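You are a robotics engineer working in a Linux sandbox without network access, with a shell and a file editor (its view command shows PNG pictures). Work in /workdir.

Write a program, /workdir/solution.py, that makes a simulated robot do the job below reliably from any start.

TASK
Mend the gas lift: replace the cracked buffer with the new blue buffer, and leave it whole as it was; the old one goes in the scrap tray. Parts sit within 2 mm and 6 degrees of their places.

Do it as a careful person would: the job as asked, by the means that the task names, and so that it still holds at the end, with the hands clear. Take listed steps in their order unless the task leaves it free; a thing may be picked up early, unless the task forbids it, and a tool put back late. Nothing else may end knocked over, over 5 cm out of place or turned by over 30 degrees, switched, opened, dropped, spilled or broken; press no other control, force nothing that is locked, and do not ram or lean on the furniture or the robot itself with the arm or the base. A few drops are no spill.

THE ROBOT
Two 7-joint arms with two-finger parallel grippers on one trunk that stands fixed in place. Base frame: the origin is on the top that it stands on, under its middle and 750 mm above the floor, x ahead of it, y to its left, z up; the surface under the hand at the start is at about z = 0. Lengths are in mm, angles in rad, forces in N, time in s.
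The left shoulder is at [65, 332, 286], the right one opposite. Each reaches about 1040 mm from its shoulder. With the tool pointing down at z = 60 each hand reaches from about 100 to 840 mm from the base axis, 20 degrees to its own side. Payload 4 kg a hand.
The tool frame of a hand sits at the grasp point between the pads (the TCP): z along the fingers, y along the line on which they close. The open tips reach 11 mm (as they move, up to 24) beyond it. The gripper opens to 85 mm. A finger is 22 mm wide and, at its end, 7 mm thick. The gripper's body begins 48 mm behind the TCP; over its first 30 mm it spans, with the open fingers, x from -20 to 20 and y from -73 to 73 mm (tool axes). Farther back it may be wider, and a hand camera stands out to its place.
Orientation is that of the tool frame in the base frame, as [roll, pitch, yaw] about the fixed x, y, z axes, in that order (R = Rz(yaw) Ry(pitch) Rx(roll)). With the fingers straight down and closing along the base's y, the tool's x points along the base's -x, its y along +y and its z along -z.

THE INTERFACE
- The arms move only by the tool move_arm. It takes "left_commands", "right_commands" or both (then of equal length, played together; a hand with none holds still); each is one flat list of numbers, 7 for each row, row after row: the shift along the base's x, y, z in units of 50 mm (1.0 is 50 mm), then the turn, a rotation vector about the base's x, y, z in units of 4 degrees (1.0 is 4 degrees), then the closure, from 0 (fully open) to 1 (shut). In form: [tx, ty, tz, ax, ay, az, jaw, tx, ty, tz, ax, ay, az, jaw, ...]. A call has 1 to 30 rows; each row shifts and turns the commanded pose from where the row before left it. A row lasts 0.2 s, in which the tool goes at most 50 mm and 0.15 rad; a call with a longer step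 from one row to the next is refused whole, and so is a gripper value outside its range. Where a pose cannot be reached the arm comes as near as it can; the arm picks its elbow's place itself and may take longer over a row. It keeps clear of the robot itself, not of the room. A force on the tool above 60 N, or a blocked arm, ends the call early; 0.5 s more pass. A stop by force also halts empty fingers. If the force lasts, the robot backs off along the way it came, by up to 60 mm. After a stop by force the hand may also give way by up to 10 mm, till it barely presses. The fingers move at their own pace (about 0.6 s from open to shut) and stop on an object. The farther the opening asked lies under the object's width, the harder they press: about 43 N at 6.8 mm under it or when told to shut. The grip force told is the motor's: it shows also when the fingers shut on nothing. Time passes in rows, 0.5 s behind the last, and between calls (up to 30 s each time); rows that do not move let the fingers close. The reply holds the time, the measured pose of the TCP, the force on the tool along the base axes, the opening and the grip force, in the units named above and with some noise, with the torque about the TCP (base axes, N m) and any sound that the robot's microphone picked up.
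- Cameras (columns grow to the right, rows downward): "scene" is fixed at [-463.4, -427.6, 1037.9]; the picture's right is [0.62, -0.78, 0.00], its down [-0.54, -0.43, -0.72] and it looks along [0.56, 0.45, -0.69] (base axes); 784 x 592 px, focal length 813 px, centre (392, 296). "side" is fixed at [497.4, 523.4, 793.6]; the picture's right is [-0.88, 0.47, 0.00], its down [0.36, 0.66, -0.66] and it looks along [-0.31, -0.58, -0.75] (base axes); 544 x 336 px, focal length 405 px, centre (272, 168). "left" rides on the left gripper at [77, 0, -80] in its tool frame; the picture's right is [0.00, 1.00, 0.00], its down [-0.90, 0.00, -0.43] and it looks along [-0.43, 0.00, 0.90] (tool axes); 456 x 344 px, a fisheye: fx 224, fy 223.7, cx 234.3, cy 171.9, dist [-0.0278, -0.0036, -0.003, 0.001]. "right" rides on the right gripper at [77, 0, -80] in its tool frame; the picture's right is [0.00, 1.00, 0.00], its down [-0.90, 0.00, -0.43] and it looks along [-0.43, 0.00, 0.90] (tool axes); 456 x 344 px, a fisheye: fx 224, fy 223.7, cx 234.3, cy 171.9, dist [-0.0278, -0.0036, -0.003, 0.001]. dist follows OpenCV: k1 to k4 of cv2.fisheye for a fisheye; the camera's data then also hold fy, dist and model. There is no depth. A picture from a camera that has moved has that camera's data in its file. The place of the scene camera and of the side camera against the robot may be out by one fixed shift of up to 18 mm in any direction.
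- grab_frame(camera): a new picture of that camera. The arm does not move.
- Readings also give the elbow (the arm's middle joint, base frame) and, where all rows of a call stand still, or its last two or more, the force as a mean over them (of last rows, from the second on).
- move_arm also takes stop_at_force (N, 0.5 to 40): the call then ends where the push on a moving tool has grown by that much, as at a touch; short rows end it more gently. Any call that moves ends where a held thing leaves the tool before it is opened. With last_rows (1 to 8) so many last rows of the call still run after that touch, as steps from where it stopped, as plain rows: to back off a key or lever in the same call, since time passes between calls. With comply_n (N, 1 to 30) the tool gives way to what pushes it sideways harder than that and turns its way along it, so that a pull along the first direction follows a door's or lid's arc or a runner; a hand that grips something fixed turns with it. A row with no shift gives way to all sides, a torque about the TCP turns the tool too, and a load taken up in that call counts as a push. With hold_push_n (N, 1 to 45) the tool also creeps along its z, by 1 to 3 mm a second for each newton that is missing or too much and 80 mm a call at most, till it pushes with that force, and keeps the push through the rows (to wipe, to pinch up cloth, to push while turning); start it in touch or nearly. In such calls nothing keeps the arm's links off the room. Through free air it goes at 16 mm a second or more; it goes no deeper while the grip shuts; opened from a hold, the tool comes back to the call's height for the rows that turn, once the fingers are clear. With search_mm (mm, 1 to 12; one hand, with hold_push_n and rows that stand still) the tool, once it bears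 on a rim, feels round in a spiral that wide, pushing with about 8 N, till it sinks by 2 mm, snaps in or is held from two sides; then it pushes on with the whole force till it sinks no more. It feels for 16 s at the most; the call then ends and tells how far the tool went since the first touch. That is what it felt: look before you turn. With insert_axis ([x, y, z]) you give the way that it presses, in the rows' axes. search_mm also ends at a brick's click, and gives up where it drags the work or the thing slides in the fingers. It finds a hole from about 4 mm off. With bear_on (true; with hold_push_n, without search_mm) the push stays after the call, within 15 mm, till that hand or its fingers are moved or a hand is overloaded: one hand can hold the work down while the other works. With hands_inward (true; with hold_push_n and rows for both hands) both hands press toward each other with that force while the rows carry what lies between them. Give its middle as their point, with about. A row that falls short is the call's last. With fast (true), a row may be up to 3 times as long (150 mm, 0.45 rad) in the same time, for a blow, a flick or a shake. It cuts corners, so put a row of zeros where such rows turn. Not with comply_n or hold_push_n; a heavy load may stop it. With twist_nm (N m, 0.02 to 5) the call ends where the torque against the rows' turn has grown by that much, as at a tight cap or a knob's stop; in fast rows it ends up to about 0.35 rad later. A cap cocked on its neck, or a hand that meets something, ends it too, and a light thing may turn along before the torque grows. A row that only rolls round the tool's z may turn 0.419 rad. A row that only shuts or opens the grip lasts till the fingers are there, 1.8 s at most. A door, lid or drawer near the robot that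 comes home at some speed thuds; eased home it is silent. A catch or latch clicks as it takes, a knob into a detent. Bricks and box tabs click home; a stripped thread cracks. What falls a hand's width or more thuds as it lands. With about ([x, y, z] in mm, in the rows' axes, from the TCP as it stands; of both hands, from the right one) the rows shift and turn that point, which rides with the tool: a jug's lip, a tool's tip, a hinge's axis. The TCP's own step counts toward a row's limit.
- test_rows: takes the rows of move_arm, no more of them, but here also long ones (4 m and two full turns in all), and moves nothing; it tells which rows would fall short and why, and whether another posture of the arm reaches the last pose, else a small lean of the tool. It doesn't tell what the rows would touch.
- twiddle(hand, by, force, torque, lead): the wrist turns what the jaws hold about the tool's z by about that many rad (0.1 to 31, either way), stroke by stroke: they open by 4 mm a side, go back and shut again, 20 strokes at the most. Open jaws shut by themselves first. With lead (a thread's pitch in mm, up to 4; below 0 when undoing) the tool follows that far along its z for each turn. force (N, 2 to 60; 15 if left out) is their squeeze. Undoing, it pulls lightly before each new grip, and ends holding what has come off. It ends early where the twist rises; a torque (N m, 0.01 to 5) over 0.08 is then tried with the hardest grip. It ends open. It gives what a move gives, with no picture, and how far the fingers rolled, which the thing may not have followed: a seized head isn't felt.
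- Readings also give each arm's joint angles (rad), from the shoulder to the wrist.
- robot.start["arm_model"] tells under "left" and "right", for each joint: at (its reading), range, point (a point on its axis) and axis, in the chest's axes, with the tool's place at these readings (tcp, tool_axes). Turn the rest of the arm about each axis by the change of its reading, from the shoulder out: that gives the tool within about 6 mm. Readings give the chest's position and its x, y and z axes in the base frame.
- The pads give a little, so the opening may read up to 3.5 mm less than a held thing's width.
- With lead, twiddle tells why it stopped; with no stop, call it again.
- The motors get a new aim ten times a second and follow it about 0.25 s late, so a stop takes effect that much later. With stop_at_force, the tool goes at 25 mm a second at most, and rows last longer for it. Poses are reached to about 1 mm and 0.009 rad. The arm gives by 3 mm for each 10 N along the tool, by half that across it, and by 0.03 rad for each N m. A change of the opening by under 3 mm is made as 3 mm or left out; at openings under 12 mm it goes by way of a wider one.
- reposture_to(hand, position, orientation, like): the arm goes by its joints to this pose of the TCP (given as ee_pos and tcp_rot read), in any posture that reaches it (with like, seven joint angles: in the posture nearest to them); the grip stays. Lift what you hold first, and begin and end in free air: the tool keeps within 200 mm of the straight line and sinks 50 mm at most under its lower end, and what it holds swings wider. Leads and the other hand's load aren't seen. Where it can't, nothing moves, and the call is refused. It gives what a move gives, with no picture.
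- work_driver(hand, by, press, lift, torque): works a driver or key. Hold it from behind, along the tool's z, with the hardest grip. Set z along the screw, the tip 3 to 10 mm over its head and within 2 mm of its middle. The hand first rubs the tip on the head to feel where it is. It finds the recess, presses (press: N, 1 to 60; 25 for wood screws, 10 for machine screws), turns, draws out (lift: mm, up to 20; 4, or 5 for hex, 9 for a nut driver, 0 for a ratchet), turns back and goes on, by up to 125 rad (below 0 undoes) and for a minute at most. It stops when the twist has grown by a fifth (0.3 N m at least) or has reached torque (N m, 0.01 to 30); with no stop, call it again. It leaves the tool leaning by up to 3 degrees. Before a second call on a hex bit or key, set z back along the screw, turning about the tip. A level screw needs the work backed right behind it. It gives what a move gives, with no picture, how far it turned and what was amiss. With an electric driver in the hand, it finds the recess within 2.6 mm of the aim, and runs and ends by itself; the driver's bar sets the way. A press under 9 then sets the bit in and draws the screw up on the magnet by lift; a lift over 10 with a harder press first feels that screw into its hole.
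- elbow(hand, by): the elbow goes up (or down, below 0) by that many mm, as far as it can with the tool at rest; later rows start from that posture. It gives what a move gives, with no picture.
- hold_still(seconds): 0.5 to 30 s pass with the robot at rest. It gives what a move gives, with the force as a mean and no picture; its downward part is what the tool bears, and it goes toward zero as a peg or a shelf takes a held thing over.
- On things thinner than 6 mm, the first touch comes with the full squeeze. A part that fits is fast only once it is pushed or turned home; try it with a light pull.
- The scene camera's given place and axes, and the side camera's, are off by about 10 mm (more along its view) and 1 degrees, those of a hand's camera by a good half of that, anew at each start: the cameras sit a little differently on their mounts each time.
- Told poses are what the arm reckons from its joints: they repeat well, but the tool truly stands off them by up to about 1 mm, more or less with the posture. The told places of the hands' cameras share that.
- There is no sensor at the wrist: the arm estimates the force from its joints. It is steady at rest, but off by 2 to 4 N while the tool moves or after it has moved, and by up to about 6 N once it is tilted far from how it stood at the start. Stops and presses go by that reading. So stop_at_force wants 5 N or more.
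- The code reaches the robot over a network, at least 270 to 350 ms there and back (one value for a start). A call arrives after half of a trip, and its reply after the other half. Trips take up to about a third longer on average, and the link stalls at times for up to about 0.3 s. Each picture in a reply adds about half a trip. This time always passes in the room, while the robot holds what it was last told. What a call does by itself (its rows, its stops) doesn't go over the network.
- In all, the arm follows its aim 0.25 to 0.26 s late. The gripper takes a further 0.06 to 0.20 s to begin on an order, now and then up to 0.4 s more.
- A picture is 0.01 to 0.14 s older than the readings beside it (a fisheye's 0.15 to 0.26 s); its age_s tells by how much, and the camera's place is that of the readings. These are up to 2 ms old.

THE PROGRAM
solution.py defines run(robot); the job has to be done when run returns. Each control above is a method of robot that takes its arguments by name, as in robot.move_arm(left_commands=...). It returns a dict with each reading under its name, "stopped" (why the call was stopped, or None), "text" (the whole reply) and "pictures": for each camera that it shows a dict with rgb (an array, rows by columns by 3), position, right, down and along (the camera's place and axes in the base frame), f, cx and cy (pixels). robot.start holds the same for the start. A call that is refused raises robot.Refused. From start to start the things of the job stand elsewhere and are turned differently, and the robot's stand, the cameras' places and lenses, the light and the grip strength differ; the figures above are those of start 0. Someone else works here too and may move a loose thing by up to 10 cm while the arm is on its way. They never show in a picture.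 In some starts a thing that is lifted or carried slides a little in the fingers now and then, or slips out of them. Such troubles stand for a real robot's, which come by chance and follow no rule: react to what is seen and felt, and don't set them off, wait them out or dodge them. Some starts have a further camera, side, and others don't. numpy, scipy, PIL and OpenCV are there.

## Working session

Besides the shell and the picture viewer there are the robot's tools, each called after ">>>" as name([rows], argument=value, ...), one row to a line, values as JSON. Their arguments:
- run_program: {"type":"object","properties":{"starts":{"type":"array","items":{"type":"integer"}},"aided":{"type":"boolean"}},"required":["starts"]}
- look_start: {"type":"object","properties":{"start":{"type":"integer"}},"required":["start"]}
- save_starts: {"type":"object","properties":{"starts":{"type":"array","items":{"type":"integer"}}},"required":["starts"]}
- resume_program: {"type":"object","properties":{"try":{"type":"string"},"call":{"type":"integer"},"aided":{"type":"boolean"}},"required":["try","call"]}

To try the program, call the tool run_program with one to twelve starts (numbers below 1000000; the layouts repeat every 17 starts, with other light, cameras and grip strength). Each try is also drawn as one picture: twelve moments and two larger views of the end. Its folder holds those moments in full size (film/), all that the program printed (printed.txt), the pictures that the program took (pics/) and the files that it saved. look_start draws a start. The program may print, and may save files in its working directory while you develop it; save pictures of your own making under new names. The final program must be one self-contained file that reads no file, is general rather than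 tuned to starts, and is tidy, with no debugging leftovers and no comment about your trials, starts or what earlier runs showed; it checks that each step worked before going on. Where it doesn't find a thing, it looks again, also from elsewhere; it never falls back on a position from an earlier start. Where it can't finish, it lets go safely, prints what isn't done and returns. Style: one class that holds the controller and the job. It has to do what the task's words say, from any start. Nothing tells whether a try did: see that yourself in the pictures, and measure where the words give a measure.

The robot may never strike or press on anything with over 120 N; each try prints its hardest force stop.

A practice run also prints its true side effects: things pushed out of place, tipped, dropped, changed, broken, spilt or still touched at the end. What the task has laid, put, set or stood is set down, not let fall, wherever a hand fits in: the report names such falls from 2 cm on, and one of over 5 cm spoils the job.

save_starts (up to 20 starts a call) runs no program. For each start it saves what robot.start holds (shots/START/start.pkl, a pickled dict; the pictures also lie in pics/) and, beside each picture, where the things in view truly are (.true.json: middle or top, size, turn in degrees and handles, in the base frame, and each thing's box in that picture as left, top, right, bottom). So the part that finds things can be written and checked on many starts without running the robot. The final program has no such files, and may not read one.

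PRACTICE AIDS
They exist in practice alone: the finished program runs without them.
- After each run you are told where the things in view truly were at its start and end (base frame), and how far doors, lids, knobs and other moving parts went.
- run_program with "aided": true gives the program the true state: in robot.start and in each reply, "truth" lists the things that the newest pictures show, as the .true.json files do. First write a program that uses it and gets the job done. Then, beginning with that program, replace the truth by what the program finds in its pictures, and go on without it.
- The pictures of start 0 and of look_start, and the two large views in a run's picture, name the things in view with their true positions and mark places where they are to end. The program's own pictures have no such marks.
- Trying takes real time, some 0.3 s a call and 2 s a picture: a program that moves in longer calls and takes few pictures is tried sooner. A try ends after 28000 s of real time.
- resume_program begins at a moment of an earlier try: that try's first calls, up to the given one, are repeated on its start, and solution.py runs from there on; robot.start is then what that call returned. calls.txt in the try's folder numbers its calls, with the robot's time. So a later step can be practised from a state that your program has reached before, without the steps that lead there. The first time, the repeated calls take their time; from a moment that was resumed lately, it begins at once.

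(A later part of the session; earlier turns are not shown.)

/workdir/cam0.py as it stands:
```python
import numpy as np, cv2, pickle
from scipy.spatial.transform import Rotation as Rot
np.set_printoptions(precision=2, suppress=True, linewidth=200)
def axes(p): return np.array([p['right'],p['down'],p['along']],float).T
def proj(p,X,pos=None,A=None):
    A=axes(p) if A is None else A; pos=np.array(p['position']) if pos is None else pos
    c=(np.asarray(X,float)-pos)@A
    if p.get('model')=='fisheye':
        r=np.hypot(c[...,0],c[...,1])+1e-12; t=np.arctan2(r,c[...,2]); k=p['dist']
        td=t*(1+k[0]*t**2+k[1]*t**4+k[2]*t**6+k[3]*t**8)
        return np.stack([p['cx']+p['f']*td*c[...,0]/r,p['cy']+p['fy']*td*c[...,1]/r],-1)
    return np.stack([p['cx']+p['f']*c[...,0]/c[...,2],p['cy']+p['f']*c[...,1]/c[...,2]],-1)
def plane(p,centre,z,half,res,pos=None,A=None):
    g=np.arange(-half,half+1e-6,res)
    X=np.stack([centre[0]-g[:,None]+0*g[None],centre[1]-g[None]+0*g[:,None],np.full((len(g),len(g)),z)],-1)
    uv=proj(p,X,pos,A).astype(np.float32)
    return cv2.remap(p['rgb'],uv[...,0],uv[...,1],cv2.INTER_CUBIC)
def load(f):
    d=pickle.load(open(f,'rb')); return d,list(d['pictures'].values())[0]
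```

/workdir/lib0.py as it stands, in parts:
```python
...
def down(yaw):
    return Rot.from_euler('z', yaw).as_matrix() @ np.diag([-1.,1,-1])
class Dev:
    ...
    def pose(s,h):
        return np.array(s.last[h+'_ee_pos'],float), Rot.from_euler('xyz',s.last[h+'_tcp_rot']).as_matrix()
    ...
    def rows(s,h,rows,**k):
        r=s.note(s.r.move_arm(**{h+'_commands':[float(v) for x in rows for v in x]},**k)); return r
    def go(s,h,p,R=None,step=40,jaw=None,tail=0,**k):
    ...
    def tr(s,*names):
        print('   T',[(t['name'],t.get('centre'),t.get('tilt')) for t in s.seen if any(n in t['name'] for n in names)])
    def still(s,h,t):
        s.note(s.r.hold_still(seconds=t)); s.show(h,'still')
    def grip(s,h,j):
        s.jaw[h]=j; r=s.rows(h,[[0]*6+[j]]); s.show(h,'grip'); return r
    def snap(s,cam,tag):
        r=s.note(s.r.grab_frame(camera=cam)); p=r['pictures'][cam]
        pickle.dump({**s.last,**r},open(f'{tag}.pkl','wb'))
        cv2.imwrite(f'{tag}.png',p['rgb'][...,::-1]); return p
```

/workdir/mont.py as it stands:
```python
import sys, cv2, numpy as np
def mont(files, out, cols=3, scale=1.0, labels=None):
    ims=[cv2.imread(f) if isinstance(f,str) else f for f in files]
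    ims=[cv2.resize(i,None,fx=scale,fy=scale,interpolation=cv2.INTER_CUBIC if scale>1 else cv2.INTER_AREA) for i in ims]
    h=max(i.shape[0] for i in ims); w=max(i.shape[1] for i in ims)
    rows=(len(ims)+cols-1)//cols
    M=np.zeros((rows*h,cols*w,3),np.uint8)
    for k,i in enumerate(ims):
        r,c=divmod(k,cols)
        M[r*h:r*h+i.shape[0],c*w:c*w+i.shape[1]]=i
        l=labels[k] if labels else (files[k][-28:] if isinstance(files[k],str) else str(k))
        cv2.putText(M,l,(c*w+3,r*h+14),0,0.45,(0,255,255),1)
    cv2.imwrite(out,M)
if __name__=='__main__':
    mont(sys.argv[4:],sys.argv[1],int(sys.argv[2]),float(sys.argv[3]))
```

```bash
cd /workdir; ls; ls runs; cat lib0.py | sed -n 1,60p
```

```text
cam0.py
e1.py
e2.py
e3.py
e4.py
e5.py
e6.py
e7.py
lib0.py
mont.py
pics
runs
shots
solution.py
start0
t1.py
v
002_start0
003_start0
004_start0
005_start0
006_start0
007_start0
008_start0
008_start1
008_start10
008_start17
008_start18
008_start4
008_start6
008_start9
009_start4
import numpy as np, cv2, json, pickle, os, time
from scipy.spatial.transform import Rotation as Rot
np.set_printoptions(precision=2, suppress=True, linewidth=200)
def down(yaw):
    return Rot.from_euler('z', yaw).as_matrix() @ np.diag([-1.,1,-1])
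class Dev:
    def __init__(s, robot):
        s.r=robot; s.last=robot.start; s.jaw={'left':0.,'right':0.}; s.truth={}; s.n=0; s.cmd={}
        s.note(robot.start)
        for h in s.jaw:
            if s.last[h+'_width']<80: s.jaw[h]=1. if s.last[h+'_finger_force']>5 else 1-s.last[h+'_width']/85
    def note(s,r):
        if 'right_ee_pos' in r: s.last=r
        t=r.get('truth')
        if t:
            if isinstance(t,dict): t=t.get('things',t)
            s.seen=t
            for x in t: s.truth[x['name']]=x
        return r
    def pose(s,h):
        return np.array(s.last[h+'_ee_pos'],float), Rot.from_euler('xyz',s.last[h+'_tcp_rot']).as_matrix()
    def show(s,h,tag=''):
        r=s.last
        print(tag,h,'t',r['time_s'],r[h+'_ee_pos'],r[h+'_tcp_rot'],'F',r[h+'_force'],'w',r[h+'_width'],r[h+'_finger_force'],[l[:110] for l in r['text'].split('\n') if not l.startswith(('left','right','chest','time_s'))])
    def rows(s,h,rows,**k):
        r=s.note(s.r.move_arm(**{h+'_commands':[float(v) for x in rows for v in x]},**k)); return r
    def go(s,h,p,R=None,step=40,jaw=None,tail=0,**k):
        p0,R0=s.cmd.get(h) or s.pose(h)
        if jaw is not None: s.jaw[h]=jaw
        d=np.array(p,float)-p0
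        w=np.zeros(3) if R is None else Rot.from_matrix(R@R0.T).as_rotvec()
        n=int(max(1,np.ceil(np.linalg.norm(d)/step),np.ceil(np.linalg.norm(w)/0.14)))
        rows=[[*(d/n/50),*(np.degrees(w)/n/4),s.jaw[h]]]*n+[[0]*6+[s.jaw[h]]]*tail
        while rows:
            r=s.rows(h,rows[:30],**k); rows=rows[30:]
            if r['stopped']: break
        s.cmd[h]=None if r['stopped'] else (np.array(p,float),R0 if R is None else R)
        s.show(h,'go %s'%np.array(p)); return r
    def tr(s,*names):
        print('   T',[(t['name'],t.get('centre'),t.get('tilt')) for t in s.seen if any(n in t['name'] for n in names)])
    def still(s,h,t):
        s.note(s.r.hold_still(seconds=t)); s.show(h,'still')
    def grip(s,h,j):
        s.jaw[h]=j; r=s.rows(h,[[0]*6+[j]]); s.show(h,'grip'); return r
    def snap(s,cam,tag):
        r=s.note(s.r.grab_frame(camera=cam)); p=r['pictures'][cam]
        pickle.dump({**s.last,**r},open(f'{tag}.pkl','wb'))
        cv2.imwrite(f'{tag}.png',p['rgb'][...,::-1]); return p
```

```bash
cd /workdir; cat > e8.py <<'E'
def run(robot):
    d=Dev(robot); h='right'; d.show=lambda *a:None
    c=np.array([388.7,-167.])
    n=[0]
    def chk(t):
        d.go(h,[*c,222],step=10); n[0]+=1
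        d.snap(h,'x%d'%n[0]); print(t,d.last['time_s'],d.last['stopped'],[(x['name'][:6],x['centre'],x['tilt']) for x in d.seen if ('washer' in x['name'] or 'bear' in x['name']) and x['centre'][2]>100])
    def wig(z,a):
        d.go(h,[*c,z],step=5)
        F=[]
        for v in ([a,0],[-a,0],[0,a],[0,-a],[0,0]):
            d.go(h,[*(c+v),z],step=2); F.append(d.last[h+'_force'][:2])
        chk(('wig',z,a,F))
    d.go(h,[*c,196],step=0.2); chk('slow')
    wig(204,2.5)
    wig(211.5,5)
    d.go(h,[*c,191],step=40); chk('reseat')
    d.go(h,[*c,189],step=40,fast=True); d.rows(h,[[0,0,0,0,0,3,1]]*4+[[0,0,0,0,0,-3,1]]*4);  chk('twist seated')
    for i in range(20):
        d.go(h,[*c,204],step=5); d.still(h,10); chk('wait')
        if not any('washer' in x['name'] and x['centre'][2]>200 for x in d.seen): break
    d.go(h,[*c,191],step=10); d.still(h,2); chk('again')
    d.go(h,[*c,380],step=15); d.go(h,[*(c+[0,-60]),380]); d.snap(h,'b'); d.tr('washer','bear','stand')
E
cat lib0.py e8.py > solution.py
```

```text
(no output)
```

>>> resume_program(try="008_start4", call=30, aided=true)

```text
start 4: the program ran to its end; ended at 288 s after 85 calls; force stops 0; side effects: gl tube is still touched; picture: runs/010_start4/film.png
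truly, at the start (base frame, mm): gas lift stand middle [389.0, -167.0, 105.0], turned -33.0 degrees; blue buffer middle [472.0, -416.0, 18.0], turned -71.0 degrees; outer tube middle [389.0, -167.0, 130.0], turned -33.0 degrees; thrust washer middle [389.0, -167.0, 197.0], turned -33.0 degrees; retaining cap middle [389.0, -167.0, 206.0], turned -33.0 degrees; scrap top [203.0, -123.0, 4.0], turned -38.0 degrees; gas lift leaflet middle [525.0, 16.0, 133.0], turned -43.0 degrees; peg board middle [484.0, -350.0, 13.0], turned -45.0 degrees
truly, at the end (base frame, mm): gas lift stand middle [390.0, -167.0, 105.0], turned -33.0 degrees; blue buffer middle [472.0, -416.0, 18.0], turned -71.0 degrees; thrust washer middle [389.0, -167.0, 181.0], turned -69.0 degrees; thrust washer middle [389.0, -167.0, 189.0], turned -41.0 degrees; outer tube middle [389.0, -227.0, 320.0], turned -41.0 degrees; thrust washer middle [485.0, -265.0, 19.0], turned -33.0 degrees; retaining cap middle [438.0, -312.0, 25.0], turned -33.0 degrees; cracked buffer middle [389.0, -167.0, 171.0], turned -69.0 degrees; scrap top [203.0, -123.0, 4.0], turned -38.0 degrees; gas lift leaflet middle [525.0, 16.0, 133.0], turned -43.0 degrees; peg board middle [484.0, -350.0, 13.0], turned -45.0 degrees; scrap tray middle [203.0, -123.0, 15.0], turned -38.0 degrees
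slow 59.1 None [('thrust', [389.0, -167.0, 220.0], 0)]
('wig', 204, 2.5, [[-3.4, 0.2], [4.2, 0.0], [1.6, -4.0], [2.1, 5.4], [0.7, 1.3]]) 69.4 None [('thrust', [389.0, -168.0, 219.0], 0)]
('wig', 211.5, 5, [[-6.5, -0.7], [3.5, 1.4], [-3.0, -4.2], [1.3, 9.6], [-0.8, -0.5]]) 80.9 None [('thrust', [389.0, -167.0, 220.0], 1)]
reseat 84.1 None [('thrust', [389.0, -168.0, 220.0], 0)]
twist seated 89.8 None [('thrust', [390.0, -167.0, 221.0], 0)]
wait 104.2 None [('thrust', [390.0, -168.0, 220.0], 0)]
wait 118.5 None [('thrust', [390.0, -167.0, 220.0], 0)]
wait 132.7 None [('thrust', [390.0, -168.0, 220.0], 0)]
wait 147.1 None [('thrust', [390.0, -168.0, 220.0], 0)]
wait 161.4 None [('thrust', [390.0, -168.0, 220.0], 0)]
wait 175.9 None [('thrust', [390.0, -167.0, 220.0], 0)]
wait 190.2 None [('thrust', [390.0, -168.0, 220.0], 0)]
wait 204.4 None [('thrust', [390.0, -168.0, 221.0], 0)]
wait 218.8 None [('thrust', [390.0, -168.0, 220.0], 0)]
wait 233.2 None [('thrust', [390.0, -168.0, 221.0], 0)]
wait 247.5 None [('thrust', [390.0, -168.0, 221.0], 0)]
wait 261.8 None [('thrust', [390.0, -168.0, 220.0], 0)]
wait 276.0 None []
again 282.7 None []
   T [('gas lift stand', [390.0, -167.0, 105.0], 0), ('thrust washer', [389.0, -167.0, 189.0], 0), ('thrust washer', [485.0, -265.0, 19.0], 0)]
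```

```bash
cd /workdir
cat > e9.py <<'E'
def run(robot):
    d=Dev(robot); h='right'; d.show=lambda *a:None
    c=np.array([388.7,-167.]); q=np.array([300.,-330.])
    def chk(t):
        d.snap(h,'x'); print(t,d.last['time_s'],(d.last['stopped'] or '')[:40],'heard' in d.last['text'],[(x['centre'],x['tilt']) for x in d.seen if ('washer' in x['name']) and x['centre'][0]<400])
    d.go(h,[*c,350],step=20); d.go(h,[*q,350]); d.go(h,[*q,135]); chk('there')
    d.go(h,[*q,120],step=1,stop_at_force=5); z=d.pose(h)[0][2]; d.grip(h,0.25); d.still(h,3); chk('released'); d.grip(h,1)
    for up,step,k in ((10,5,{}),(20,30,{}),(45,49,{}),(100,140,{'fast':True})):
        d.go(h,[*q,z+up]); d.go(h,[*q,z-3],step=step,**k); chk(('knock',up))
E
cat lib0.py e9.py > solution.py; awk '$2>47 && $2<57' runs/008_start18/calls.txt
```

```text
30 48.2 s move_arm
31 49.4 s move_arm
32 52.0 s move_arm
33 55.4 s move_arm
34 56.7 s hold_still
```

>>> resume_program(try="008_start4", call=30, aided=true)

```text
start 4: the program ran to its end; ended at 83 s after 21 calls; force stops 0; side effects: gl tube is still touched; picture: runs/011_start4/film.png
truly, at the start (base frame, mm): gas lift stand middle [389.0, -167.0, 105.0], turned -33.0 degrees; blue buffer middle [472.0, -416.0, 18.0], turned -71.0 degrees; outer tube middle [389.0, -167.0, 130.0], turned -33.0 degrees; thrust washer middle [389.0, -167.0, 197.0], turned -33.0 degrees; retaining cap middle [389.0, -167.0, 206.0], turned -33.0 degrees; scrap top [203.0, -123.0, 4.0], turned -38.0 degrees; gas lift leaflet middle [525.0, 16.0, 133.0], turned -43.0 degrees; peg board middle [484.0, -350.0, 13.0], turned -45.0 degrees
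truly, at the end (base frame, mm): gas lift stand middle [389.0, -167.0, 105.0], turned -33.0 degrees; blue buffer middle [472.0, -416.0, 18.0], turned -71.0 degrees; thrust washer middle [390.0, -167.0, 181.0], turned -32.0 degrees; ball bearing middle [390.0, -167.0, 185.0], turned -32.0 degrees; outer tube middle [301.0, -330.0, 66.0], turned -34.0 degrees; thrust washer middle [485.0, -265.0, 19.0], turned -33.0 degrees; retaining cap middle [438.0, -312.0, 25.0], turned -33.0 degrees; cracked buffer middle [390.0, -167.0, 171.0], turned -32.0 degrees; scrap top [203.0, -123.0, 4.0], turned -38.0 degrees; peg board middle [484.0, -350.0, 13.0], turned -45.0 degrees; scrap tray middle [203.0, -123.0, 15.0], turned -38.0 degrees; gas lift leaflet middle [525.0, 16.0, 133.0], turned -43.0 degrees
there 58.9  False [([390.0, -167.0, 181.0], 0), ([300.0, -330.0, 133.0], 0)]
released 67.5  False [([390.0, -167.0, 181.0], 0)]
('knock', 10) 73.3  False [([390.0, -167.0, 181.0], 0)]
('knock', 20) 75.9  False [([390.0, -167.0, 181.0], 0)]
('knock', 45) 78.8  False [([390.0, -167.0, 181.0], 0)]
('knock', 100) 82.2  False [([390.0, -167.0, 181.0], 0)]
```

```bash
cd /workdir; cat > e10.py <<'E'
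def run(robot):
    d=Dev(robot); h='right'; d.show=lambda *a:None
    c=d.pose(h)[0][:2]
    def chk(t):
        d.go(h,[*c,222],step=10)
        d.snap(h,'x'+t); print(t,d.last['time_s'],d.last['stopped'],[(x['name'][:6],x['centre'],x['tilt']) for x in d.seen if ('washer' in x['name'] or 'bear' in x['name']) and x['centre'][2]>100])
    chk('first')
    d.go(h,[*c,196]); d.go(h,[*c,185],step=1,stop_at_force=5); d.grip(h,0.25); d.still(h,3); d.grip(h,1); chk('released')
    d.go(h,[*c,197]); d.grip(h,0.25); d.still(h,3); d.go(h,[*c,192]); d.grip(h,1); chk('dropped')
    d.go(h,[*c,380],step=15); d.go(h,[*(c+[0,-60]),380]); d.snap(h,'b'); d.tr('washer','bear','stand')
E
cat lib0.py e10.py > solution.py
```

```text
(no output)
```

>>> resume_program(try="008_start4", call=30, aided=true)

```text
start 4: the program ran to its end; ended at 85 s after 19 calls; force stops 0; side effects: gl tube is still touched; picture: runs/012_start4/film.png
truly, at the start (base frame, mm): gas lift stand middle [389.0, -167.0, 105.0], turned -33.0 degrees; blue buffer middle [472.0, -416.0, 18.0], turned -71.0 degrees; outer tube middle [389.0, -167.0, 130.0], turned -33.0 degrees; thrust washer middle [389.0, -167.0, 197.0], turned -33.0 degrees; retaining cap middle [389.0, -167.0, 206.0], turned -33.0 degrees; scrap top [203.0, -123.0, 4.0], turned -38.0 degrees; gas lift leaflet middle [525.0, 16.0, 133.0], turned -43.0 degrees; peg board middle [484.0, -350.0, 13.0], turned -45.0 degrees
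truly, at the end (base frame, mm): gas lift stand middle [389.0, -167.0, 105.0], turned -33.0 degrees; blue buffer middle [472.0, -416.0, 18.0], turned -71.0 degrees; thrust washer middle [389.0, -167.0, 181.0], turned -34.0 degrees; ball bearing middle [389.0, -168.0, 185.0], turned -34.0 degrees; thrust washer middle [389.0, -227.0, 377.0], turned -34.0 degrees; outer tube middle [389.0, -227.0, 319.0], turned -34.0 degrees; thrust washer middle [485.0, -265.0, 19.0], turned -33.0 degrees; retaining cap middle [438.0, -312.0, 25.0], turned -33.0 degrees; cracked buffer middle [389.0, -167.0, 171.0], turned -34.0 degrees; scrap top [203.0, -123.0, 4.0], turned -38.0 degrees; gas lift leaflet middle [525.0, 16.0, 133.0], turned -43.0 degrees; peg board middle [484.0, -350.0, 13.0], turned -45.0 degrees; scrap tray middle [203.0, -123.0, 15.0], turned -38.0 degrees
first 53.9 None [('thrust', [389.0, -167.0, 219.0], 0)]
released 67.6 None [('thrust', [389.0, -167.0, 219.0], 0)]
dropped 78.9 None [('thrust', [389.0, -167.0, 219.0], 0)]
   T [('gas lift stand', [389.0, -167.0, 105.0], 0), ('thrust washer', [389.0, -167.0, 181.0], 0), ('ball bearing', [389.0, -168.0, 185.0], 0), ('thrust washer', [389.0, -228.0, 377.0], 0), ('thrust washer', [485.0, -265.0, 19.0], 0)]
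```

>>> resume_program(try="008_start18", call=32, aided=true)

```text
start 18: the program ran to its end; ended at 83 s after 19 calls; force stops 0; side effects: gl tube is still touched; picture: runs/013_start18/film.png
truly, at the start (base frame, mm): gas lift stand middle [327.0, -82.0, 105.0], turned -76.0 degrees; blue buffer middle [294.0, -322.0, 18.0], turned -61.0 degrees; outer tube middle [327.0, -82.0, 130.0], turned -76.0 degrees; thrust washer middle [327.0, -82.0, 197.0], turned -76.0 degrees; retaining cap middle [327.0, -82.0, 206.0], turned -76.0 degrees; scrap top [229.0, 88.0, 4.0], turned -78.0 degrees; gas lift leaflet middle [583.0, -39.0, 133.0], turned -79.0 degrees; scrap tray middle [229.0, 88.0, 15.0], turned -78.0 degrees; peg board middle [271.0, -286.0, 13.0], turned -91.0 degrees
truly, at the end (base frame, mm): gas lift stand middle [327.0, -82.0, 105.0], turned -76.0 degrees; blue buffer middle [294.0, -321.0, 18.0], turned -61.0 degrees; thrust washer middle [326.0, -82.0, 181.0], turned -75.0 degrees; ball bearing middle [326.0, -82.0, 185.0], turned -75.0 degrees; thrust washer middle [327.0, -141.0, 377.0], turned -75.0 degrees; outer tube middle [327.0, -141.0, 319.0], turned -75.0 degrees; thrust washer middle [331.0, -226.0, 19.0], turned -76.0 degrees; retaining cap middle [266.0, -226.0, 25.0], turned -76.0 degrees; cracked buffer middle [326.0, -82.0, 171.0], turned -75.0 degrees; scrap top [229.0, 88.0, 4.0], turned -78.0 degrees; gas lift leaflet middle [583.0, -39.0, 133.0], turned -79.0 degrees; peg board middle [271.0, -286.0, 13.0], turned -91.0 degrees; orange work t-shirt middle [182.0, 492.0, 44.0], its own corners (two of the hem, then the upper outer ends) [[190.0, 398.0, 3.0], [164.0, 502.0, 2.0],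 [311.0, 411.0, 12.0], [123.0, 423.0, 1.0]], the middle of its top edge [214.0, 602.0, 5.0], 12% lying open; scrap tray middle [229.0, 88.0, 15.0], turned -78.0 degrees
first 54.2 None [('thrust', [327.0, -81.0, 218.0], 0)]
released 66.4 None [('thrust', [326.0, -81.0, 219.0], 0)]
dropped 77.4 None [('thrust', [326.0, -81.0, 219.0], 0)]
   T [('gas lift stand', [327.0, -82.0, 105.0], 0), ('thrust washer', [326.0, -82.0, 181.0], 0), ('ball bearing', [326.0, -82.0, 185.0], 0), ('thrust washer', [327.0, -141.0, 377.0], 0), ('thrust washer', [331.0, -226.0, 19.0], 0)]
```

```bash
cd /workdir
python3 - <<'E'
import cv2
from mont import mont
f=['runs/010_start4/x1.png','runs/010_start4/x18.png','runs/010_start4/x19.png','runs/013_start18/xfirst.png','runs/013_start18/b.png','runs/008_start9/b.png','runs/008_start10/b.png','runs/008_start1/b.png']
mont([cv2.imread(k)[205:305,190:290] for k in f],'v/a.png',4,3.5,[k[5:] for k in f])
E
awk '$2>22 && $2<33' runs/008_start0/calls.txt
cat > e11.py <<'E'
def run(robot):
    d=Dev(robot); h='right'; quiet=d.show; d.show=lambda *a:None
    c=np.array([309.2,57.2])
    def st(t): r=d.last; print(t,r[h+'_ee_pos'],r[h+'_force'],r[h+'_width'],r[h+'_finger_force'])
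    d.go(h,[*c,250]); d.grip(h,1-50/85)
    for w in (44,36,30):
        d.grip(h,1-w/85); d.go(h,[*c,222]); d.go(h,[*c,205],step=1,stop_at_force=5); st(('touch',w)); d.go(h,[*c,225])
    d.grip(h,1-36/85);d.go(h,[*c,222]); d.go(h,[*c,205],step=1,stop_at_force=5); z=d.pose(h)[0][2]
    for dz,dy,slow in ((0.5,0,0),(0.5,1.5,0),(1.2,0,1),(1.2,1.5,1),(2,0,1),(2,1.5,1),(3,0,1),(3,1.5,1)):
        d.go(h,[c[0],c[1]+dy,z+dz]); st((dz,dy,slow))
        if slow:
            d.rows(h,[[0]*6+[1-w/85] for w in (32,32,28.5,28.5,25,25,25,19,19,19)]); d.jaw[h]=1-19/85
        else: d.grip(h,1)
        st('   shut'); d.grip(h,1-36/85); d.go(h,[*c,225])
E
cat lib0.py e11.py > solution.py
```

```text
15 23.5 s move_arm
16 25.0 s move_arm
17 27.1 s move_arm
18 29.5 s move_arm
19 30.5 s move_arm
20 31.9 s move_arm
```

View /workdir/v/a.png

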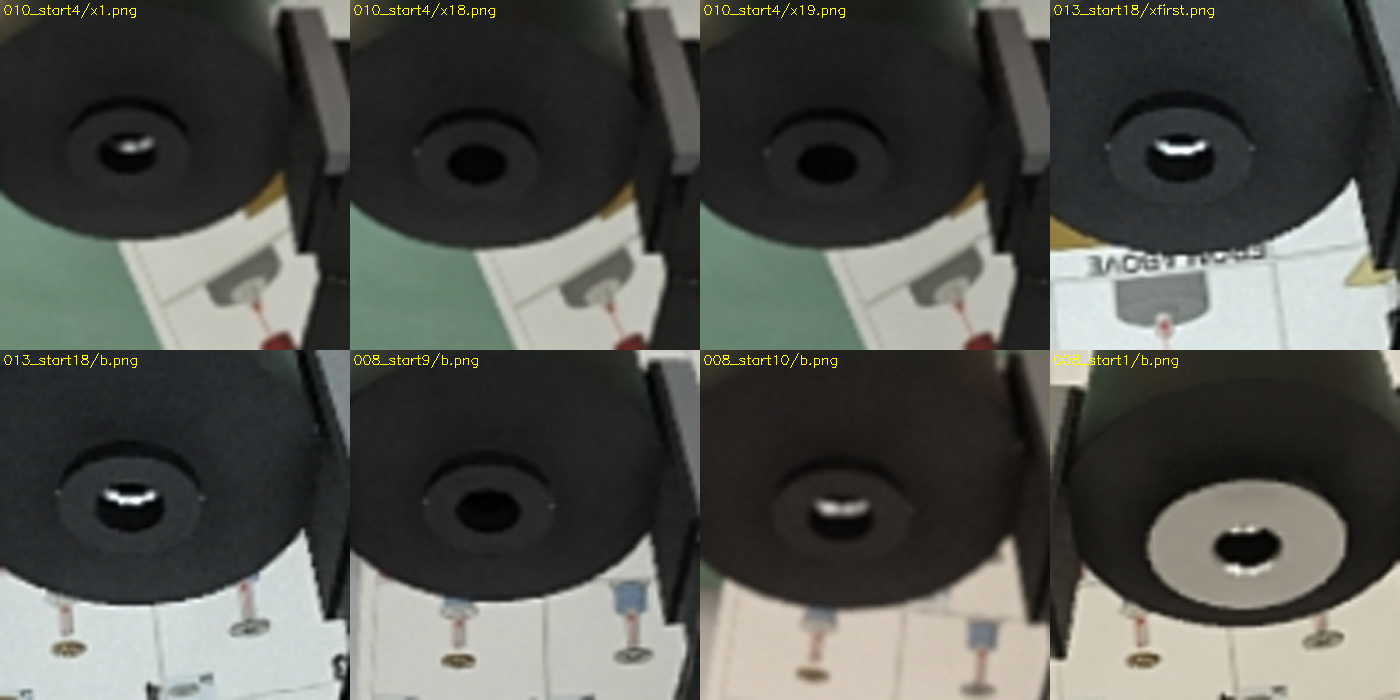

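>>> resume_program(try="008_start0", call=18, aided=true)

```text
start 0: the program ran to its end; ended at 106 s after 49 calls; force stops 0; side effects: none; picture: runs/014_start0/film.png
truly, at the start (base frame, mm): gas lift stand middle [309.0, 57.0, 105.0], turned -92.0 degrees; blue buffer middle [189.0, -187.0, 18.0], turned 158.0 degrees; outer tube middle [309.0, 57.0, 130.0], turned -92.0 degrees; thrust washer middle [309.0, 57.0, 197.0], turned -92.0 degrees; retaining cap middle [309.0, 57.0, 206.0], turned -92.0 degrees; scrap top [188.0, 229.0, 4.0], turned -104.0 degrees; gas lift leaflet middle [530.0, -26.0, 133.0], turned -100.0 degrees; peg board middle [253.0, -142.0, 13.0], turned -89.0 degrees
truly, at the end (base frame, mm): gas lift stand middle [309.0, 57.0, 105.0], turned -92.0 degrees; blue buffer middle [189.0, -187.0, 18.0], turned 158.0 degrees; outer tube middle [309.0, 57.0, 130.0], turned -93.0 degrees; thrust washer middle [309.0, 58.0, 197.0], turned -100.0 degrees; retaining cap middle [245.0, -82.0, 25.0], turned -93.0 degrees; scrap top [188.0, 229.0, 4.0], turned -104.0 degrees; gas lift leaflet middle [530.0, -26.0, 133.0], turned -100.0 degrees; peg board middle [253.0, -142.0, 13.0], turned -89.0 degrees; scrap tray middle [188.0, 229.0, 15.0], turned -104.0 degrees
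('touch', 44) [308.6, 57.0, 213.9] [1.2, -1.1, 2.4] 43.9 0.1
('touch', 36) [309.2, 58.1, 215.2] [0.2, -2.0, 0.6] 36.0 0.2
('touch', 30) [309.4, 56.3, 215.7] [2.3, -1.2, 1.5] 30.0 0.0
(0.5, 0, 0) [309.6, 57.3, 215.4] [0.9, -1.1, 0.7] 36.0 0.0
   shut [310.0, 57.2, 216.1] [2.2, -2.6, 3.2] 25.9 43.2
(0.5, 1.5, 0) [309.5, 58.5, 215.3] [1.8, -1.0, 1.2] 36.4 0.0
   shut [309.7, 57.9, 216.0] [2.6, -1.5, 2.3] 25.6 43.1
(1.2, 0, 1) [309.1, 57.6, 215.9] [2.7, 1.1, 0.8] 36.4 0.1
   shut [309.0, 57.5, 216.1] [2.6, 1.0, 1.0] 25.6 38.9
(1.2, 1.5, 1) [309.6, 59.1, 216.1] [2.2, -0.5, -2.1] 36.4 0.0
   shut [309.1, 57.9, 216.2] [-0.5, -4.3, -0.3] 25.6 31.6
(2, 0, 1) [308.9, 56.9, 217.2] [2.7, -0.2, 0.1] 36.4 0.1
   shut [309.0, 57.1, 217.0] [2.9, -0.4, 0.7] 25.6 38.1
(2, 1.5, 1) [309.0, 58.8, 216.7] [2.2, -0.4, -1.3] 36.4 0.1
   shut [309.2, 57.9, 217.3] [2.5, -2.8, -0.3] 25.6 38.4
(3, 0, 1) [309.0, 57.2, 218.0] [1.7, -1.9, -0.3] 36.4 0.1
   shut [308.9, 57.2, 218.1] [1.6, -2.1, 0.1] 25.6 38.2
(3, 1.5, 1) [309.3, 59.1, 217.2] [0.1, -2.1, 1.6] 36.4 0.1
   shut [308.8, 58.1, 217.8] [-0.3, -2.8, 1.2] 25.6 33.0
```

```bash
cd /workdir
cat > t2.py <<'E'
from cam0 import *
import json,glob
def truth(s):
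    T={}
    for f in glob.glob(f'shots/{s}/pics/*.true.json'):
        for t in json.load(open(f))['things']: T[t['name']]=t
    return T
if __name__=='__main__':
  out={}
  for s in range(17):
    d=pickle.load(open(f'shots/{s}/start.pkl','rb')); T=truth(s)
    for c in ('left','right','scene'):
        p=d['pictures'][c]; hsv=cv2.cvtColor(cv2.GaussianBlur(p['rgb'],(0,0),1).astype(np.float32)/255,cv2.COLOR_RGB2HSV)
        def at(X):
            u=proj(p,np.array(X,float)); 
            if 20<u[0]<hsv.shape[1]-20 and 5<u[1]<hsv.shape[0]-5: return hsv[int(u[1]),int(u[0])]
        st=T['gas lift stand']['centre']; b=T['blue buffer']['centre']; tr=T['scrap']['top']
        for n,X in (('plate',[st[0]-40,st[1]-10,10]),('plate',[st[0],st[1]+45,10]),('tray',tr),('table',[(st[0]+tr[0])/2+80,(st[1]+tr[1])/2+60,0])):
            v=at(X)
            if v is not None: out.setdefault(n,[]).append(v)
        if 'peg board' in T:
            B=T['peg board']['centre']
            for o in ((30,30),(-30,30),(30,-30)):
                v=at([B[0]+o[0],B[1]+o[1],9])
                if v is not None: out.setdefault('board',[]).append(v)
        if 'gas lift leaflet' in T:
            v=at(T['gas lift leaflet']['centre'])
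            if v is not None: out.setdefault('leaf',[]).append(v)
  for n,v in out.items():
    v=np.array(v); v[:,0]=(v[:,0]+60)%360-60; print(n,len(v)); print(np.percentile(v,[2,10,25,50,75,90,98],axis=0).T)
E
python3 t2.py; python3 mont.py v/a.png 4 0.9 shots/{2,13,12,7,5,3}/pics/000_{left,right}.png
cat > e12.py <<'E'
def run(robot):
    d=Dev(robot)
    def t(h,v,w=(0,0,0)):
        r=robot.test_rows(**{h+'_commands':[*(np.array(v)/50),*(np.degrees(w)/4),0]}); print(h,v,w,{k:v for k,v in r.items() if k not in('truth','pictures')})
    p=d.pose('right')[0]
    t('right',[0,0,-50]); t('right',np.array([69,78,45])-p); t('right',np.array([69,78,45])-p,(0,0,-1.5));t('right',np.array([225,288,350])-p); t('right',[0,0,0],(0,0,2))
    p=d.pose('left')[0]; t('left',np.array([150,130,43])-p)
    for h in ('left','right'):
        for y in (0,-1,-2,-3,-4):
            d.show=lambda *a:None
            d.go(h,d.pose(h)[0],down(y)); print(h,y,d.last[h+'_joint angles'],d.last.get(h+" joints allow a turn about the tool's z of"))
E
cat lib0.py e12.py > solution.py
```

```text
plate 100
[[29.91 41.05 42.1  43.79 45.37 47.38 72.06]
 [ 0.15  0.37  0.55  0.62  0.66  0.7   0.73]
 [ 0.11  0.2   0.54  0.65  0.69  0.74  0.78]]
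tray 49
[[1.19 2.77 3.36 4.08 4.8  5.22 6.81]
 [0.47 0.55 0.6  0.63 0.68 0.7  0.74]
 [0.45 0.52 0.58 0.63 0.67 0.73 0.76]]
table 51
[[  3.38   3.79  47.34 100.   120.   132.   146.4 ]
 [  0.15   0.16   0.17   0.2    0.3    0.65   0.67]
 [  0.11   0.29   0.39   0.48   0.55   0.6    0.75]]
board 53
[[ 34.35  38.59  40.    40.95  42.86  46.13 212.1 ]
 [  0.08   0.23   0.26   0.3    0.33   0.36   0.5 ]
 [  0.46   0.58   0.73   0.77   0.82   0.88   0.91]]
leaf 42
[[ 26.59  30.43  36.81  42.72  60.    88.5  133.5 ]
 [  0.02   0.04   0.05   0.07   0.11   0.13   0.15]
 [  0.15   0.35   0.62   0.7    0.75   0.8    0.84]]
```

View /workdir/v/a.png

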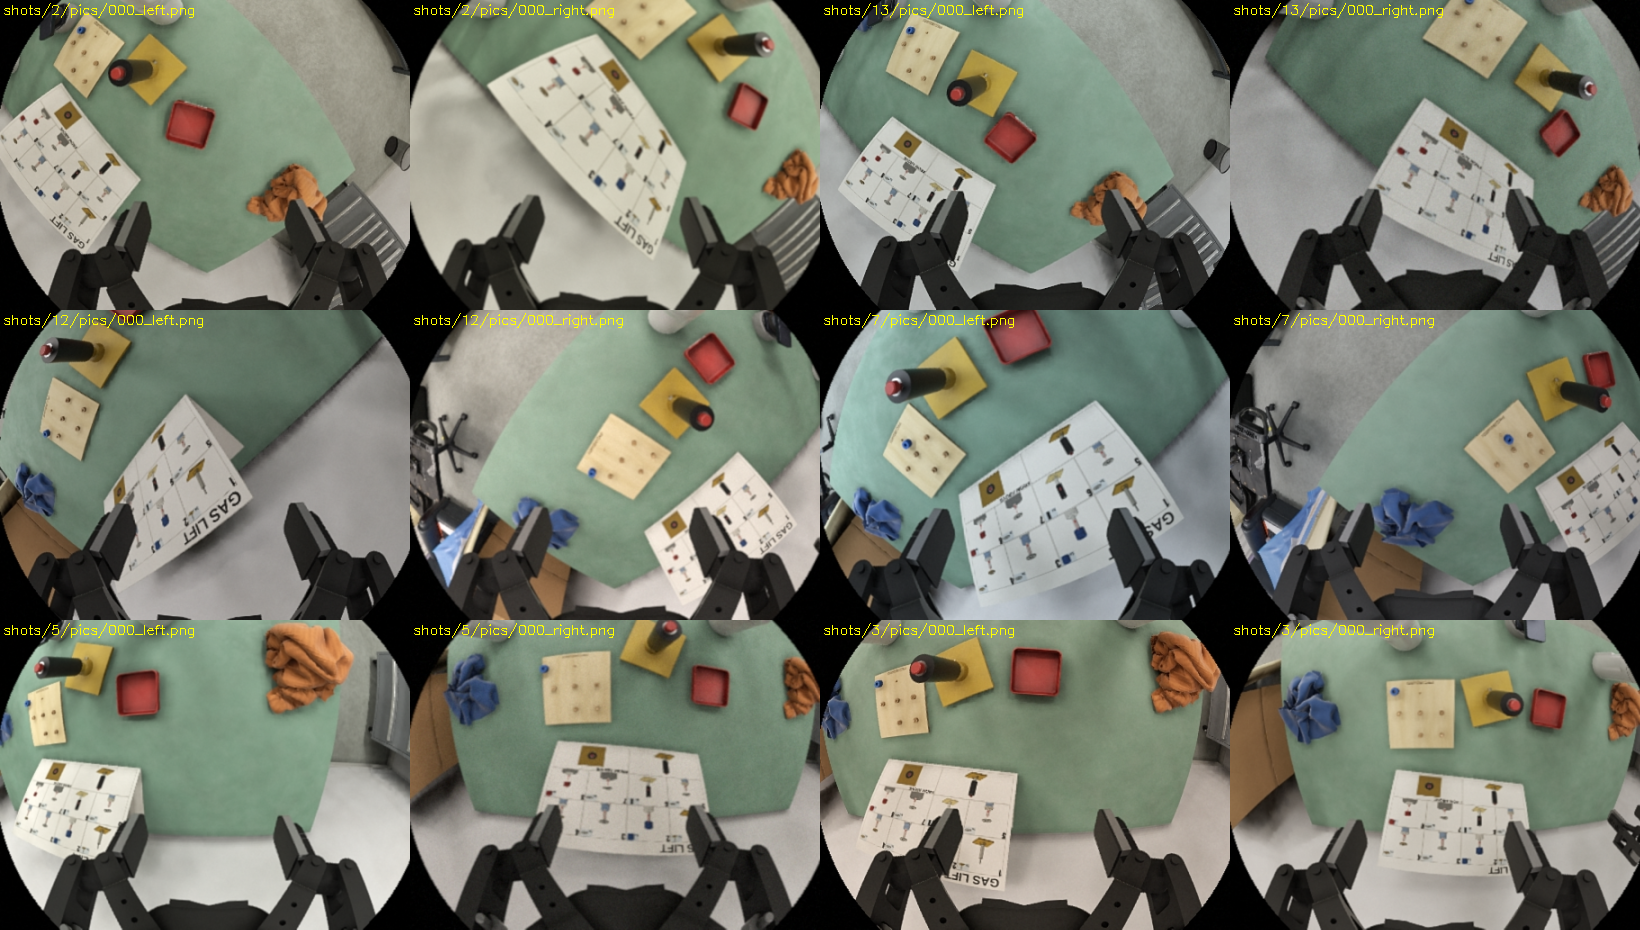

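>>> run_program(starts=[2])

```text
start 2: the program ran to its end; ended at 24 s after 16 calls; force stops 0; side effects: none; picture: runs/015_start2/film.png
truly, at the start (base frame, mm): gas lift stand middle [225.0, 288.0, 105.0], turned -137.0 degrees; blue buffer middle [69.0, 78.0, 18.0], turned -121.0 degrees; outer tube middle [225.0, 288.0, 130.0], turned -137.0 degrees; thrust washer middle [225.0, 288.0, 197.0], turned -137.0 degrees; retaining cap middle [225.0, 288.0, 206.0], turned -137.0 degrees; scrap top [378.0, 390.0, 4.0], turned -108.0 degrees; gas lift leaflet middle [443.0, 19.0, 133.0], turned -144.0 degrees; scrap tray middle [378.0, 390.0, 15.0], turned -108.0 degrees
truly, at the end (base frame, mm): gas lift stand middle [225.0, 288.0, 105.0], turned -137.0 degrees; blue buffer middle [69.0, 78.0, 18.0], turned -121.0 degrees; outer tube middle [225.0, 288.0, 130.0], turned -137.0 degrees; thrust washer middle [225.0, 288.0, 197.0], turned -137.0 degrees; retaining cap middle [225.0, 288.0, 206.0], turned -137.0 degrees; scrap top [378.0, 390.0, 4.0], turned -108.0 degrees; gas lift leaflet middle [443.0, 19.0, 133.0], turned -144.0 degrees; scrap tray middle [378.0, 390.0, 15.0], turned -108.0 degrees
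305.8   49.9 -373.9] (0, 0, 0) {'stopped': None, 'text': 'every row is in reach', 'every row is in reach': ''}
right [-305.8   49.9 -373.9] (0, 0, -1.5) {'stopped': None, 'text': 'every row is in reach', 'every row is in reach': ''}
right [-149.8  259.9  -68.9] (0, 0, 0) {'stopped': None, 'text': 'right hand would fall short: row 1 (row 1: joint 6 at its end (1 is at the shoulder); short by 13.0 mm and 0.0 rad; no clear posture reaches the last pose from here; it does with the tool turned by [0.262, 0.0, 0.0] rad about the base axes)', 'right hand would fall short': 'row 1 (row 1: joint 6 at its end (1 is at the shoulder); short by 13.0 mm and 0.0 rad; no clear posture reaches the last pose from here; it does with the tool turned by [0.262, 0.0, 0.0] rad about the base axes)'}
right [0, 0, 0] (0, 0, 2) {'stopped': None, 'text': 'right hand would fall short: row 1 (row 1: joint 6, 7 at its end (1 is at the shoulder); short by 3.0 mm and 0.593 rad; another posture of the arm reaches the last pose)', 'right hand would fall short': 'row 1 (row 1: joint 6, 7 at its end (1 is at the shoulder); short by 3.0 mm and 0.593 rad; another posture of the arm reaches the last pose)'}
left [-156.5 -318.  -401.7] (0, 0, 0) {'stopped': None, 'text': 'left hand would fall short: row 1 (row 1: joint 4 at its end (1 is at the shoulder); short by 98.0 mm and 0.0 rad; no clear posture reaches the last pose from here; it does with the tool turned by [0.0, 0.262, 0.0] rad about the base axes)', 'left hand would fall short': 'row 1 (row 1: joint 4 at its end (1 is at the shoulder); short by 98.0 mm and 0.0 rad; no clear posture reaches the last pose from here; it does with the tool turned by [0.0, 0.262, 0.0] rad about the base axes)'}
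left 0 [-0.981, -0.084, -0.463, 1.487, -0.037, 1.733, -2.627] [5.76, -0.349]
left -1 [-0.881, -0.084, -0.375, 1.491, -0.031, 1.73, -1.635] [4.712, -1.396]
left -2 [-0.787, -0.086, -0.295, 1.494, -0.024, 1.728, -0.654] [3.665, -2.443]
left -3 [-0.696, -0.082, -0.216, 1.496, -0.017, 1.731, 0.335] [2.618, -3.491]
left -4 [-0.607, -0.084, -0.14, 1.497, -0.01, 1.73, 1.326] [1.745, -4.363]
right 0 [0.848, 0.41, 0.002, 0.977, -0.002, 1.754, 2.299] [5.76, -0.873]
right -1 [0.937, 0.405, 0.162, 0.99, -0.066, 1.749, 1.339] [4.887, -1.92]
right -2 [1.051, 0.414, 0.37, 0.991, -0.145, 1.761, 0.403] [3.84, -2.793]
right -3 [1.164, 0.431, 0.583, 0.993, -0.234, 1.775, -0.534] [2.967, -3.84]
right -4 [1.269, 0.459, 0.801, 0.998, -0.333, 1.798, -1.457] [1.92, -4.887]
```

```bash
cd /workdir; head -6 $(ls -d runs/* | tail -1)/printed.txt | cut -c1-700
```

```text
right [0, 0, -50] (0, 0, 0) {'stopped': None, 'text': 'every row is in reach', 'every row is in reach': ''}
right [-305.8   49.9 -373.9] (0, 0, 0) {'stopped': None, 'text': 'every row is in reach', 'every row is in reach': ''}
right [-305.8   49.9 -373.9] (0, 0, -1.5) {'stopped': None, 'text': 'every row is in reach', 'every row is in reach': ''}
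right [-149.8  259.9  -68.9] (0, 0, 0) {'stopped': None, 'text': 'right hand would fall short: row 1 (row 1: joint 6 at its end (1 is at the shoulder); short by 13.0 mm and 0.0 rad; no clear posture reaches the last pose from here; it does with the tool turned by [0.262, 0.0, 0.0] rad about the base axes)', 'right hand would fall short': 'row 1 (row 1: joint 6 at its end (1 is at the shoulder); short by 13.0 mm and 0.0 rad; no clear posture reaches the last pose from here; it does with the tool turned by [0.262, 0.0, 0.0] rad about the base axes)'}
right [0, 0, 0] (0, 0, 2) {'stopped': None, 'text': 'right hand would fall short: row 1 (row 1: joint 6, 7 at its end (1 is at the shoulder); short by 3.0 mm and 0.593 rad; another posture of the arm reaches the last pose)', 'right hand would fall short': 'row 1 (row 1: joint 6, 7 at its end (1 is at the shoulder); short by 3.0 mm and 0.593 rad; another posture of the arm reaches the last pose)'}
left [-156.5 -318.  -401.7] (0, 0, 0) {'stopped': None, 'text': 'left hand would fall short: row 1 (row 1: joint 4 at its end (1 is at the shoulder); short by 98.0 mm and 0.0 rad; no clear posture reaches the last pose from here; it does with the tool turned by [0.0, 0.262, 0.0] rad about the base axes)', 'left hand would fall short': 'row 1 (row 1: joint 4 at its end (1 is at the shoulder); short by 98.0 mm and 0.0 rad; no clear posture reaches the last pose from here; it does with the tool turned by [0.0, 0.262, 0.0] rad about the base axes)'}
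```

```bash
cd /workdir
cat > t3.py <<'E'
from cam0 import *
from t2 import truth
from mont import mont
def hsv(rgb):
    h,s,v=np.moveaxis(cv2.cvtColor(cv2.GaussianBlur(rgb,(0,0),0.7).astype(np.float32)/255,cv2.COLOR_RGB2HSV),-1,0)
    return (h+60)%360-60,s,v
def masks(rgb):
    h,s,v=hsv(rgb)
    return dict(plate=(h>35)&(h<58)&(s>.47)&(v>.3),board=(h>28)&(h<58)&(s>.17)&(s<.47)&(v>.45),tray=(h>-15)&(h<13)&(s>.42)&(v>.18))
RES=4
gx=np.arange(-100,850,RES); gy=np.arange(-800,800,RES)
def rough(views,name,size,z):
    X=np.stack([*np.meshgrid(gx,gy,indexing='ij'),np.full((len(gx),len(gy)),z)],-1)
    acc=0;cnt=0
    for p in views:
        uv=proj(p,X).astype(np.float32); m=masks(p['rgb'])[name].astype(np.float32)
        ok=(p['rgb'].max(-1)>45).astype(np.float32)*(((X-p['position'])@p['along']>50).any())
        front=((X-p['position'])@p['along']>50)
        acc=acc+cv2.remap(m,uv[...,0],uv[...,1],cv2.INTER_LINEAR)*front; cnt=cnt+cv2.remap(ok,uv[...,0],uv[...,1],cv2.INTER_LINEAR)*front
    M=(acc/np.maximum(cnt,1)).astype(np.float32)
    best=(-9,)
    g=np.arange(-45,46)*RES; a,b=np.meshgrid(g,g,indexing='ij')
    for yaw in np.radians(np.arange(0,90,6)):
        u=np.abs(a*np.cos(yaw)+b*np.sin(yaw)); v=np.abs(-a*np.sin(yaw)+b*np.cos(yaw)); d=np.maximum(u,v)-size/2
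        K=(d<-4)/(d<-4).sum()-((d>6)&(d<26))/((d>6)&(d<26)).sum()
        S=cv2.filter2D(M,-1,K.astype(np.float32),borderType=cv2.BORDER_CONSTANT); i=np.unravel_index(S.argmax(),S.shape)
        best=max(best,(S[i],gx[i[0]],gy[i[1]],np.degrees(yaw)))
    return np.array(best),M
def D(h,p,z): 
    return np.hypot(np.hypot(p[0]-60,p[1]-h*330),z+309.5-286)
for s in range(17):
    d=pickle.load(open(f'shots/{s}/start.pkl','rb')); T=truth(s); V=[d['pictures'][c] for c in ('left','right','scene')]
    P,_=rough(V,'plate',140,10); B,_=rough(V,'board',195,9); Y,_=rough(V,'tray',110,20)
    st=np.array(T['gas lift stand']['centre'][:2]); tr=np.array(T['scrap']['top'][:2])
    print(s,'sc',P[0].round(2),B[0].round(2),Y[0].round(2),'err',P[1:3]-st,Y[1:3]-tr,'board',B[1:],B[1:3]-T['peg board']['centre'][:2] if 'peg board' in T else '', '  D',[[int(x) for x in (D(h,st,200),D(h,st,340),D(h,B[1:3],43),D(h,tr,35))] for h in (1,-1)])
E
python3 t3.py
```

```text
0 sc 0.77 0.85 0.79 err [-5.  3.] [ 4. -1.] board [ 248. -140.    6.] [-5.  2.]   D [[431, 518, 510, 173], [511, 586, 275, 576]]
1 sc 0.79 0.76 0.9 err [ 5. -2.] [7. 1.] board [ 272. -292.   84.]    D [[539, 610, 660, 301], [427, 514, 225, 453]]
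2 sc 0.85 0.82 0.95 err [-1. -8.] [-2. -6.] board [144.  72.  42.]    D [[280, 401, 279, 328], [677, 735, 416, 789]]
3 sc 0.88 0.88 1.0 err [4. 5.] [4. 4.] board [ 300. -284.    0.]    D [[512, 587, 662, 313], [374, 471, 253, 468]]
4 sc 0.87 0.9 0.93 err [ 7. -5.] [ 9. -5.] board [ 492. -356.   42.] [ 8. -6.]   D [[636, 698, 813, 478], [429, 516, 437, 258]]
5 sc 0.82 0.81 0.96 err [5. 5.] [ 4. -2.] board [296. -76.   0.]    D [[329, 436, 474, 228], [515, 589, 353, 651]]
6 sc 0.72 0.66 0.83 err [-8.  7.] [-7.  4.] board [304. -76.   6.] [-11.  13.]   D [[407, 498, 478, 180], [557, 626, 358, 646]]
7 sc 0.83 0.8 0.87 err [ -2. -11.] [ -4. -10.] board [ 472. -376.   48.]    D [[670, 729, 820, 456], [331, 438, 419, 281]]
8 sc 0.82 0.82 0.84 err [0. 1.] [ 4. -2.] board [300. -88.   0.]    D [[425, 512, 486, 165], [572, 639, 347, 636]]
9 sc 0.77 0.71 0.79 err [10. -3.] [ 9. -4.] board [ 316. -292.    0.]    D [[524, 597, 675, 326], [403, 495, 267, 471]]
10 sc 0.89 0.94 0.94 err [1. 2.] [2. 2.] board [ 296. -288.    0.]    D [[500, 577, 664, 309], [370, 468, 248, 463]]
11 sc 0.76 0.77 0.76 err [-4. -1.] [-1. -4.] board [ 292. -284.    0.] [-3.  6.]   D [[551, 621, 659, 302], [435, 521, 245, 461]]
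12 sc 0.88 0.91 0.99 err [ 3. -3.] [ 4. -1.] board [ 460. -444.   54.]    D [[710, 765, 873, 553], [327, 434, 421, 166]]
13 sc 0.76 0.89 0.95 err [ 9. -1.] [ 7. -3.] board [196. 108.  54.]    D [[331, 438, 268, 402], [708, 764, 463, 804]]
14 sc 0.83 0.86 0.88 err [7. 0.] [2. 6.] board [ 296. -288.    0.] [1. 2.]   D [[524, 597, 664, 323], [385, 480, 248, 455]]
15 sc 0.84 0.84 0.87 err [ 6. -2.] [ 3. -2.] board [ 300. -144.    0.]    D [[437, 522, 535, 192], [547, 617, 310, 597]]
16 sc 0.87 0.93 0.88 err [-1.  6.] [ 0. 11.] board [ 456. -360.   48.] [-1.  5.]   D [[676, 734, 798, 517], [326, 434, 402, 205]]
```

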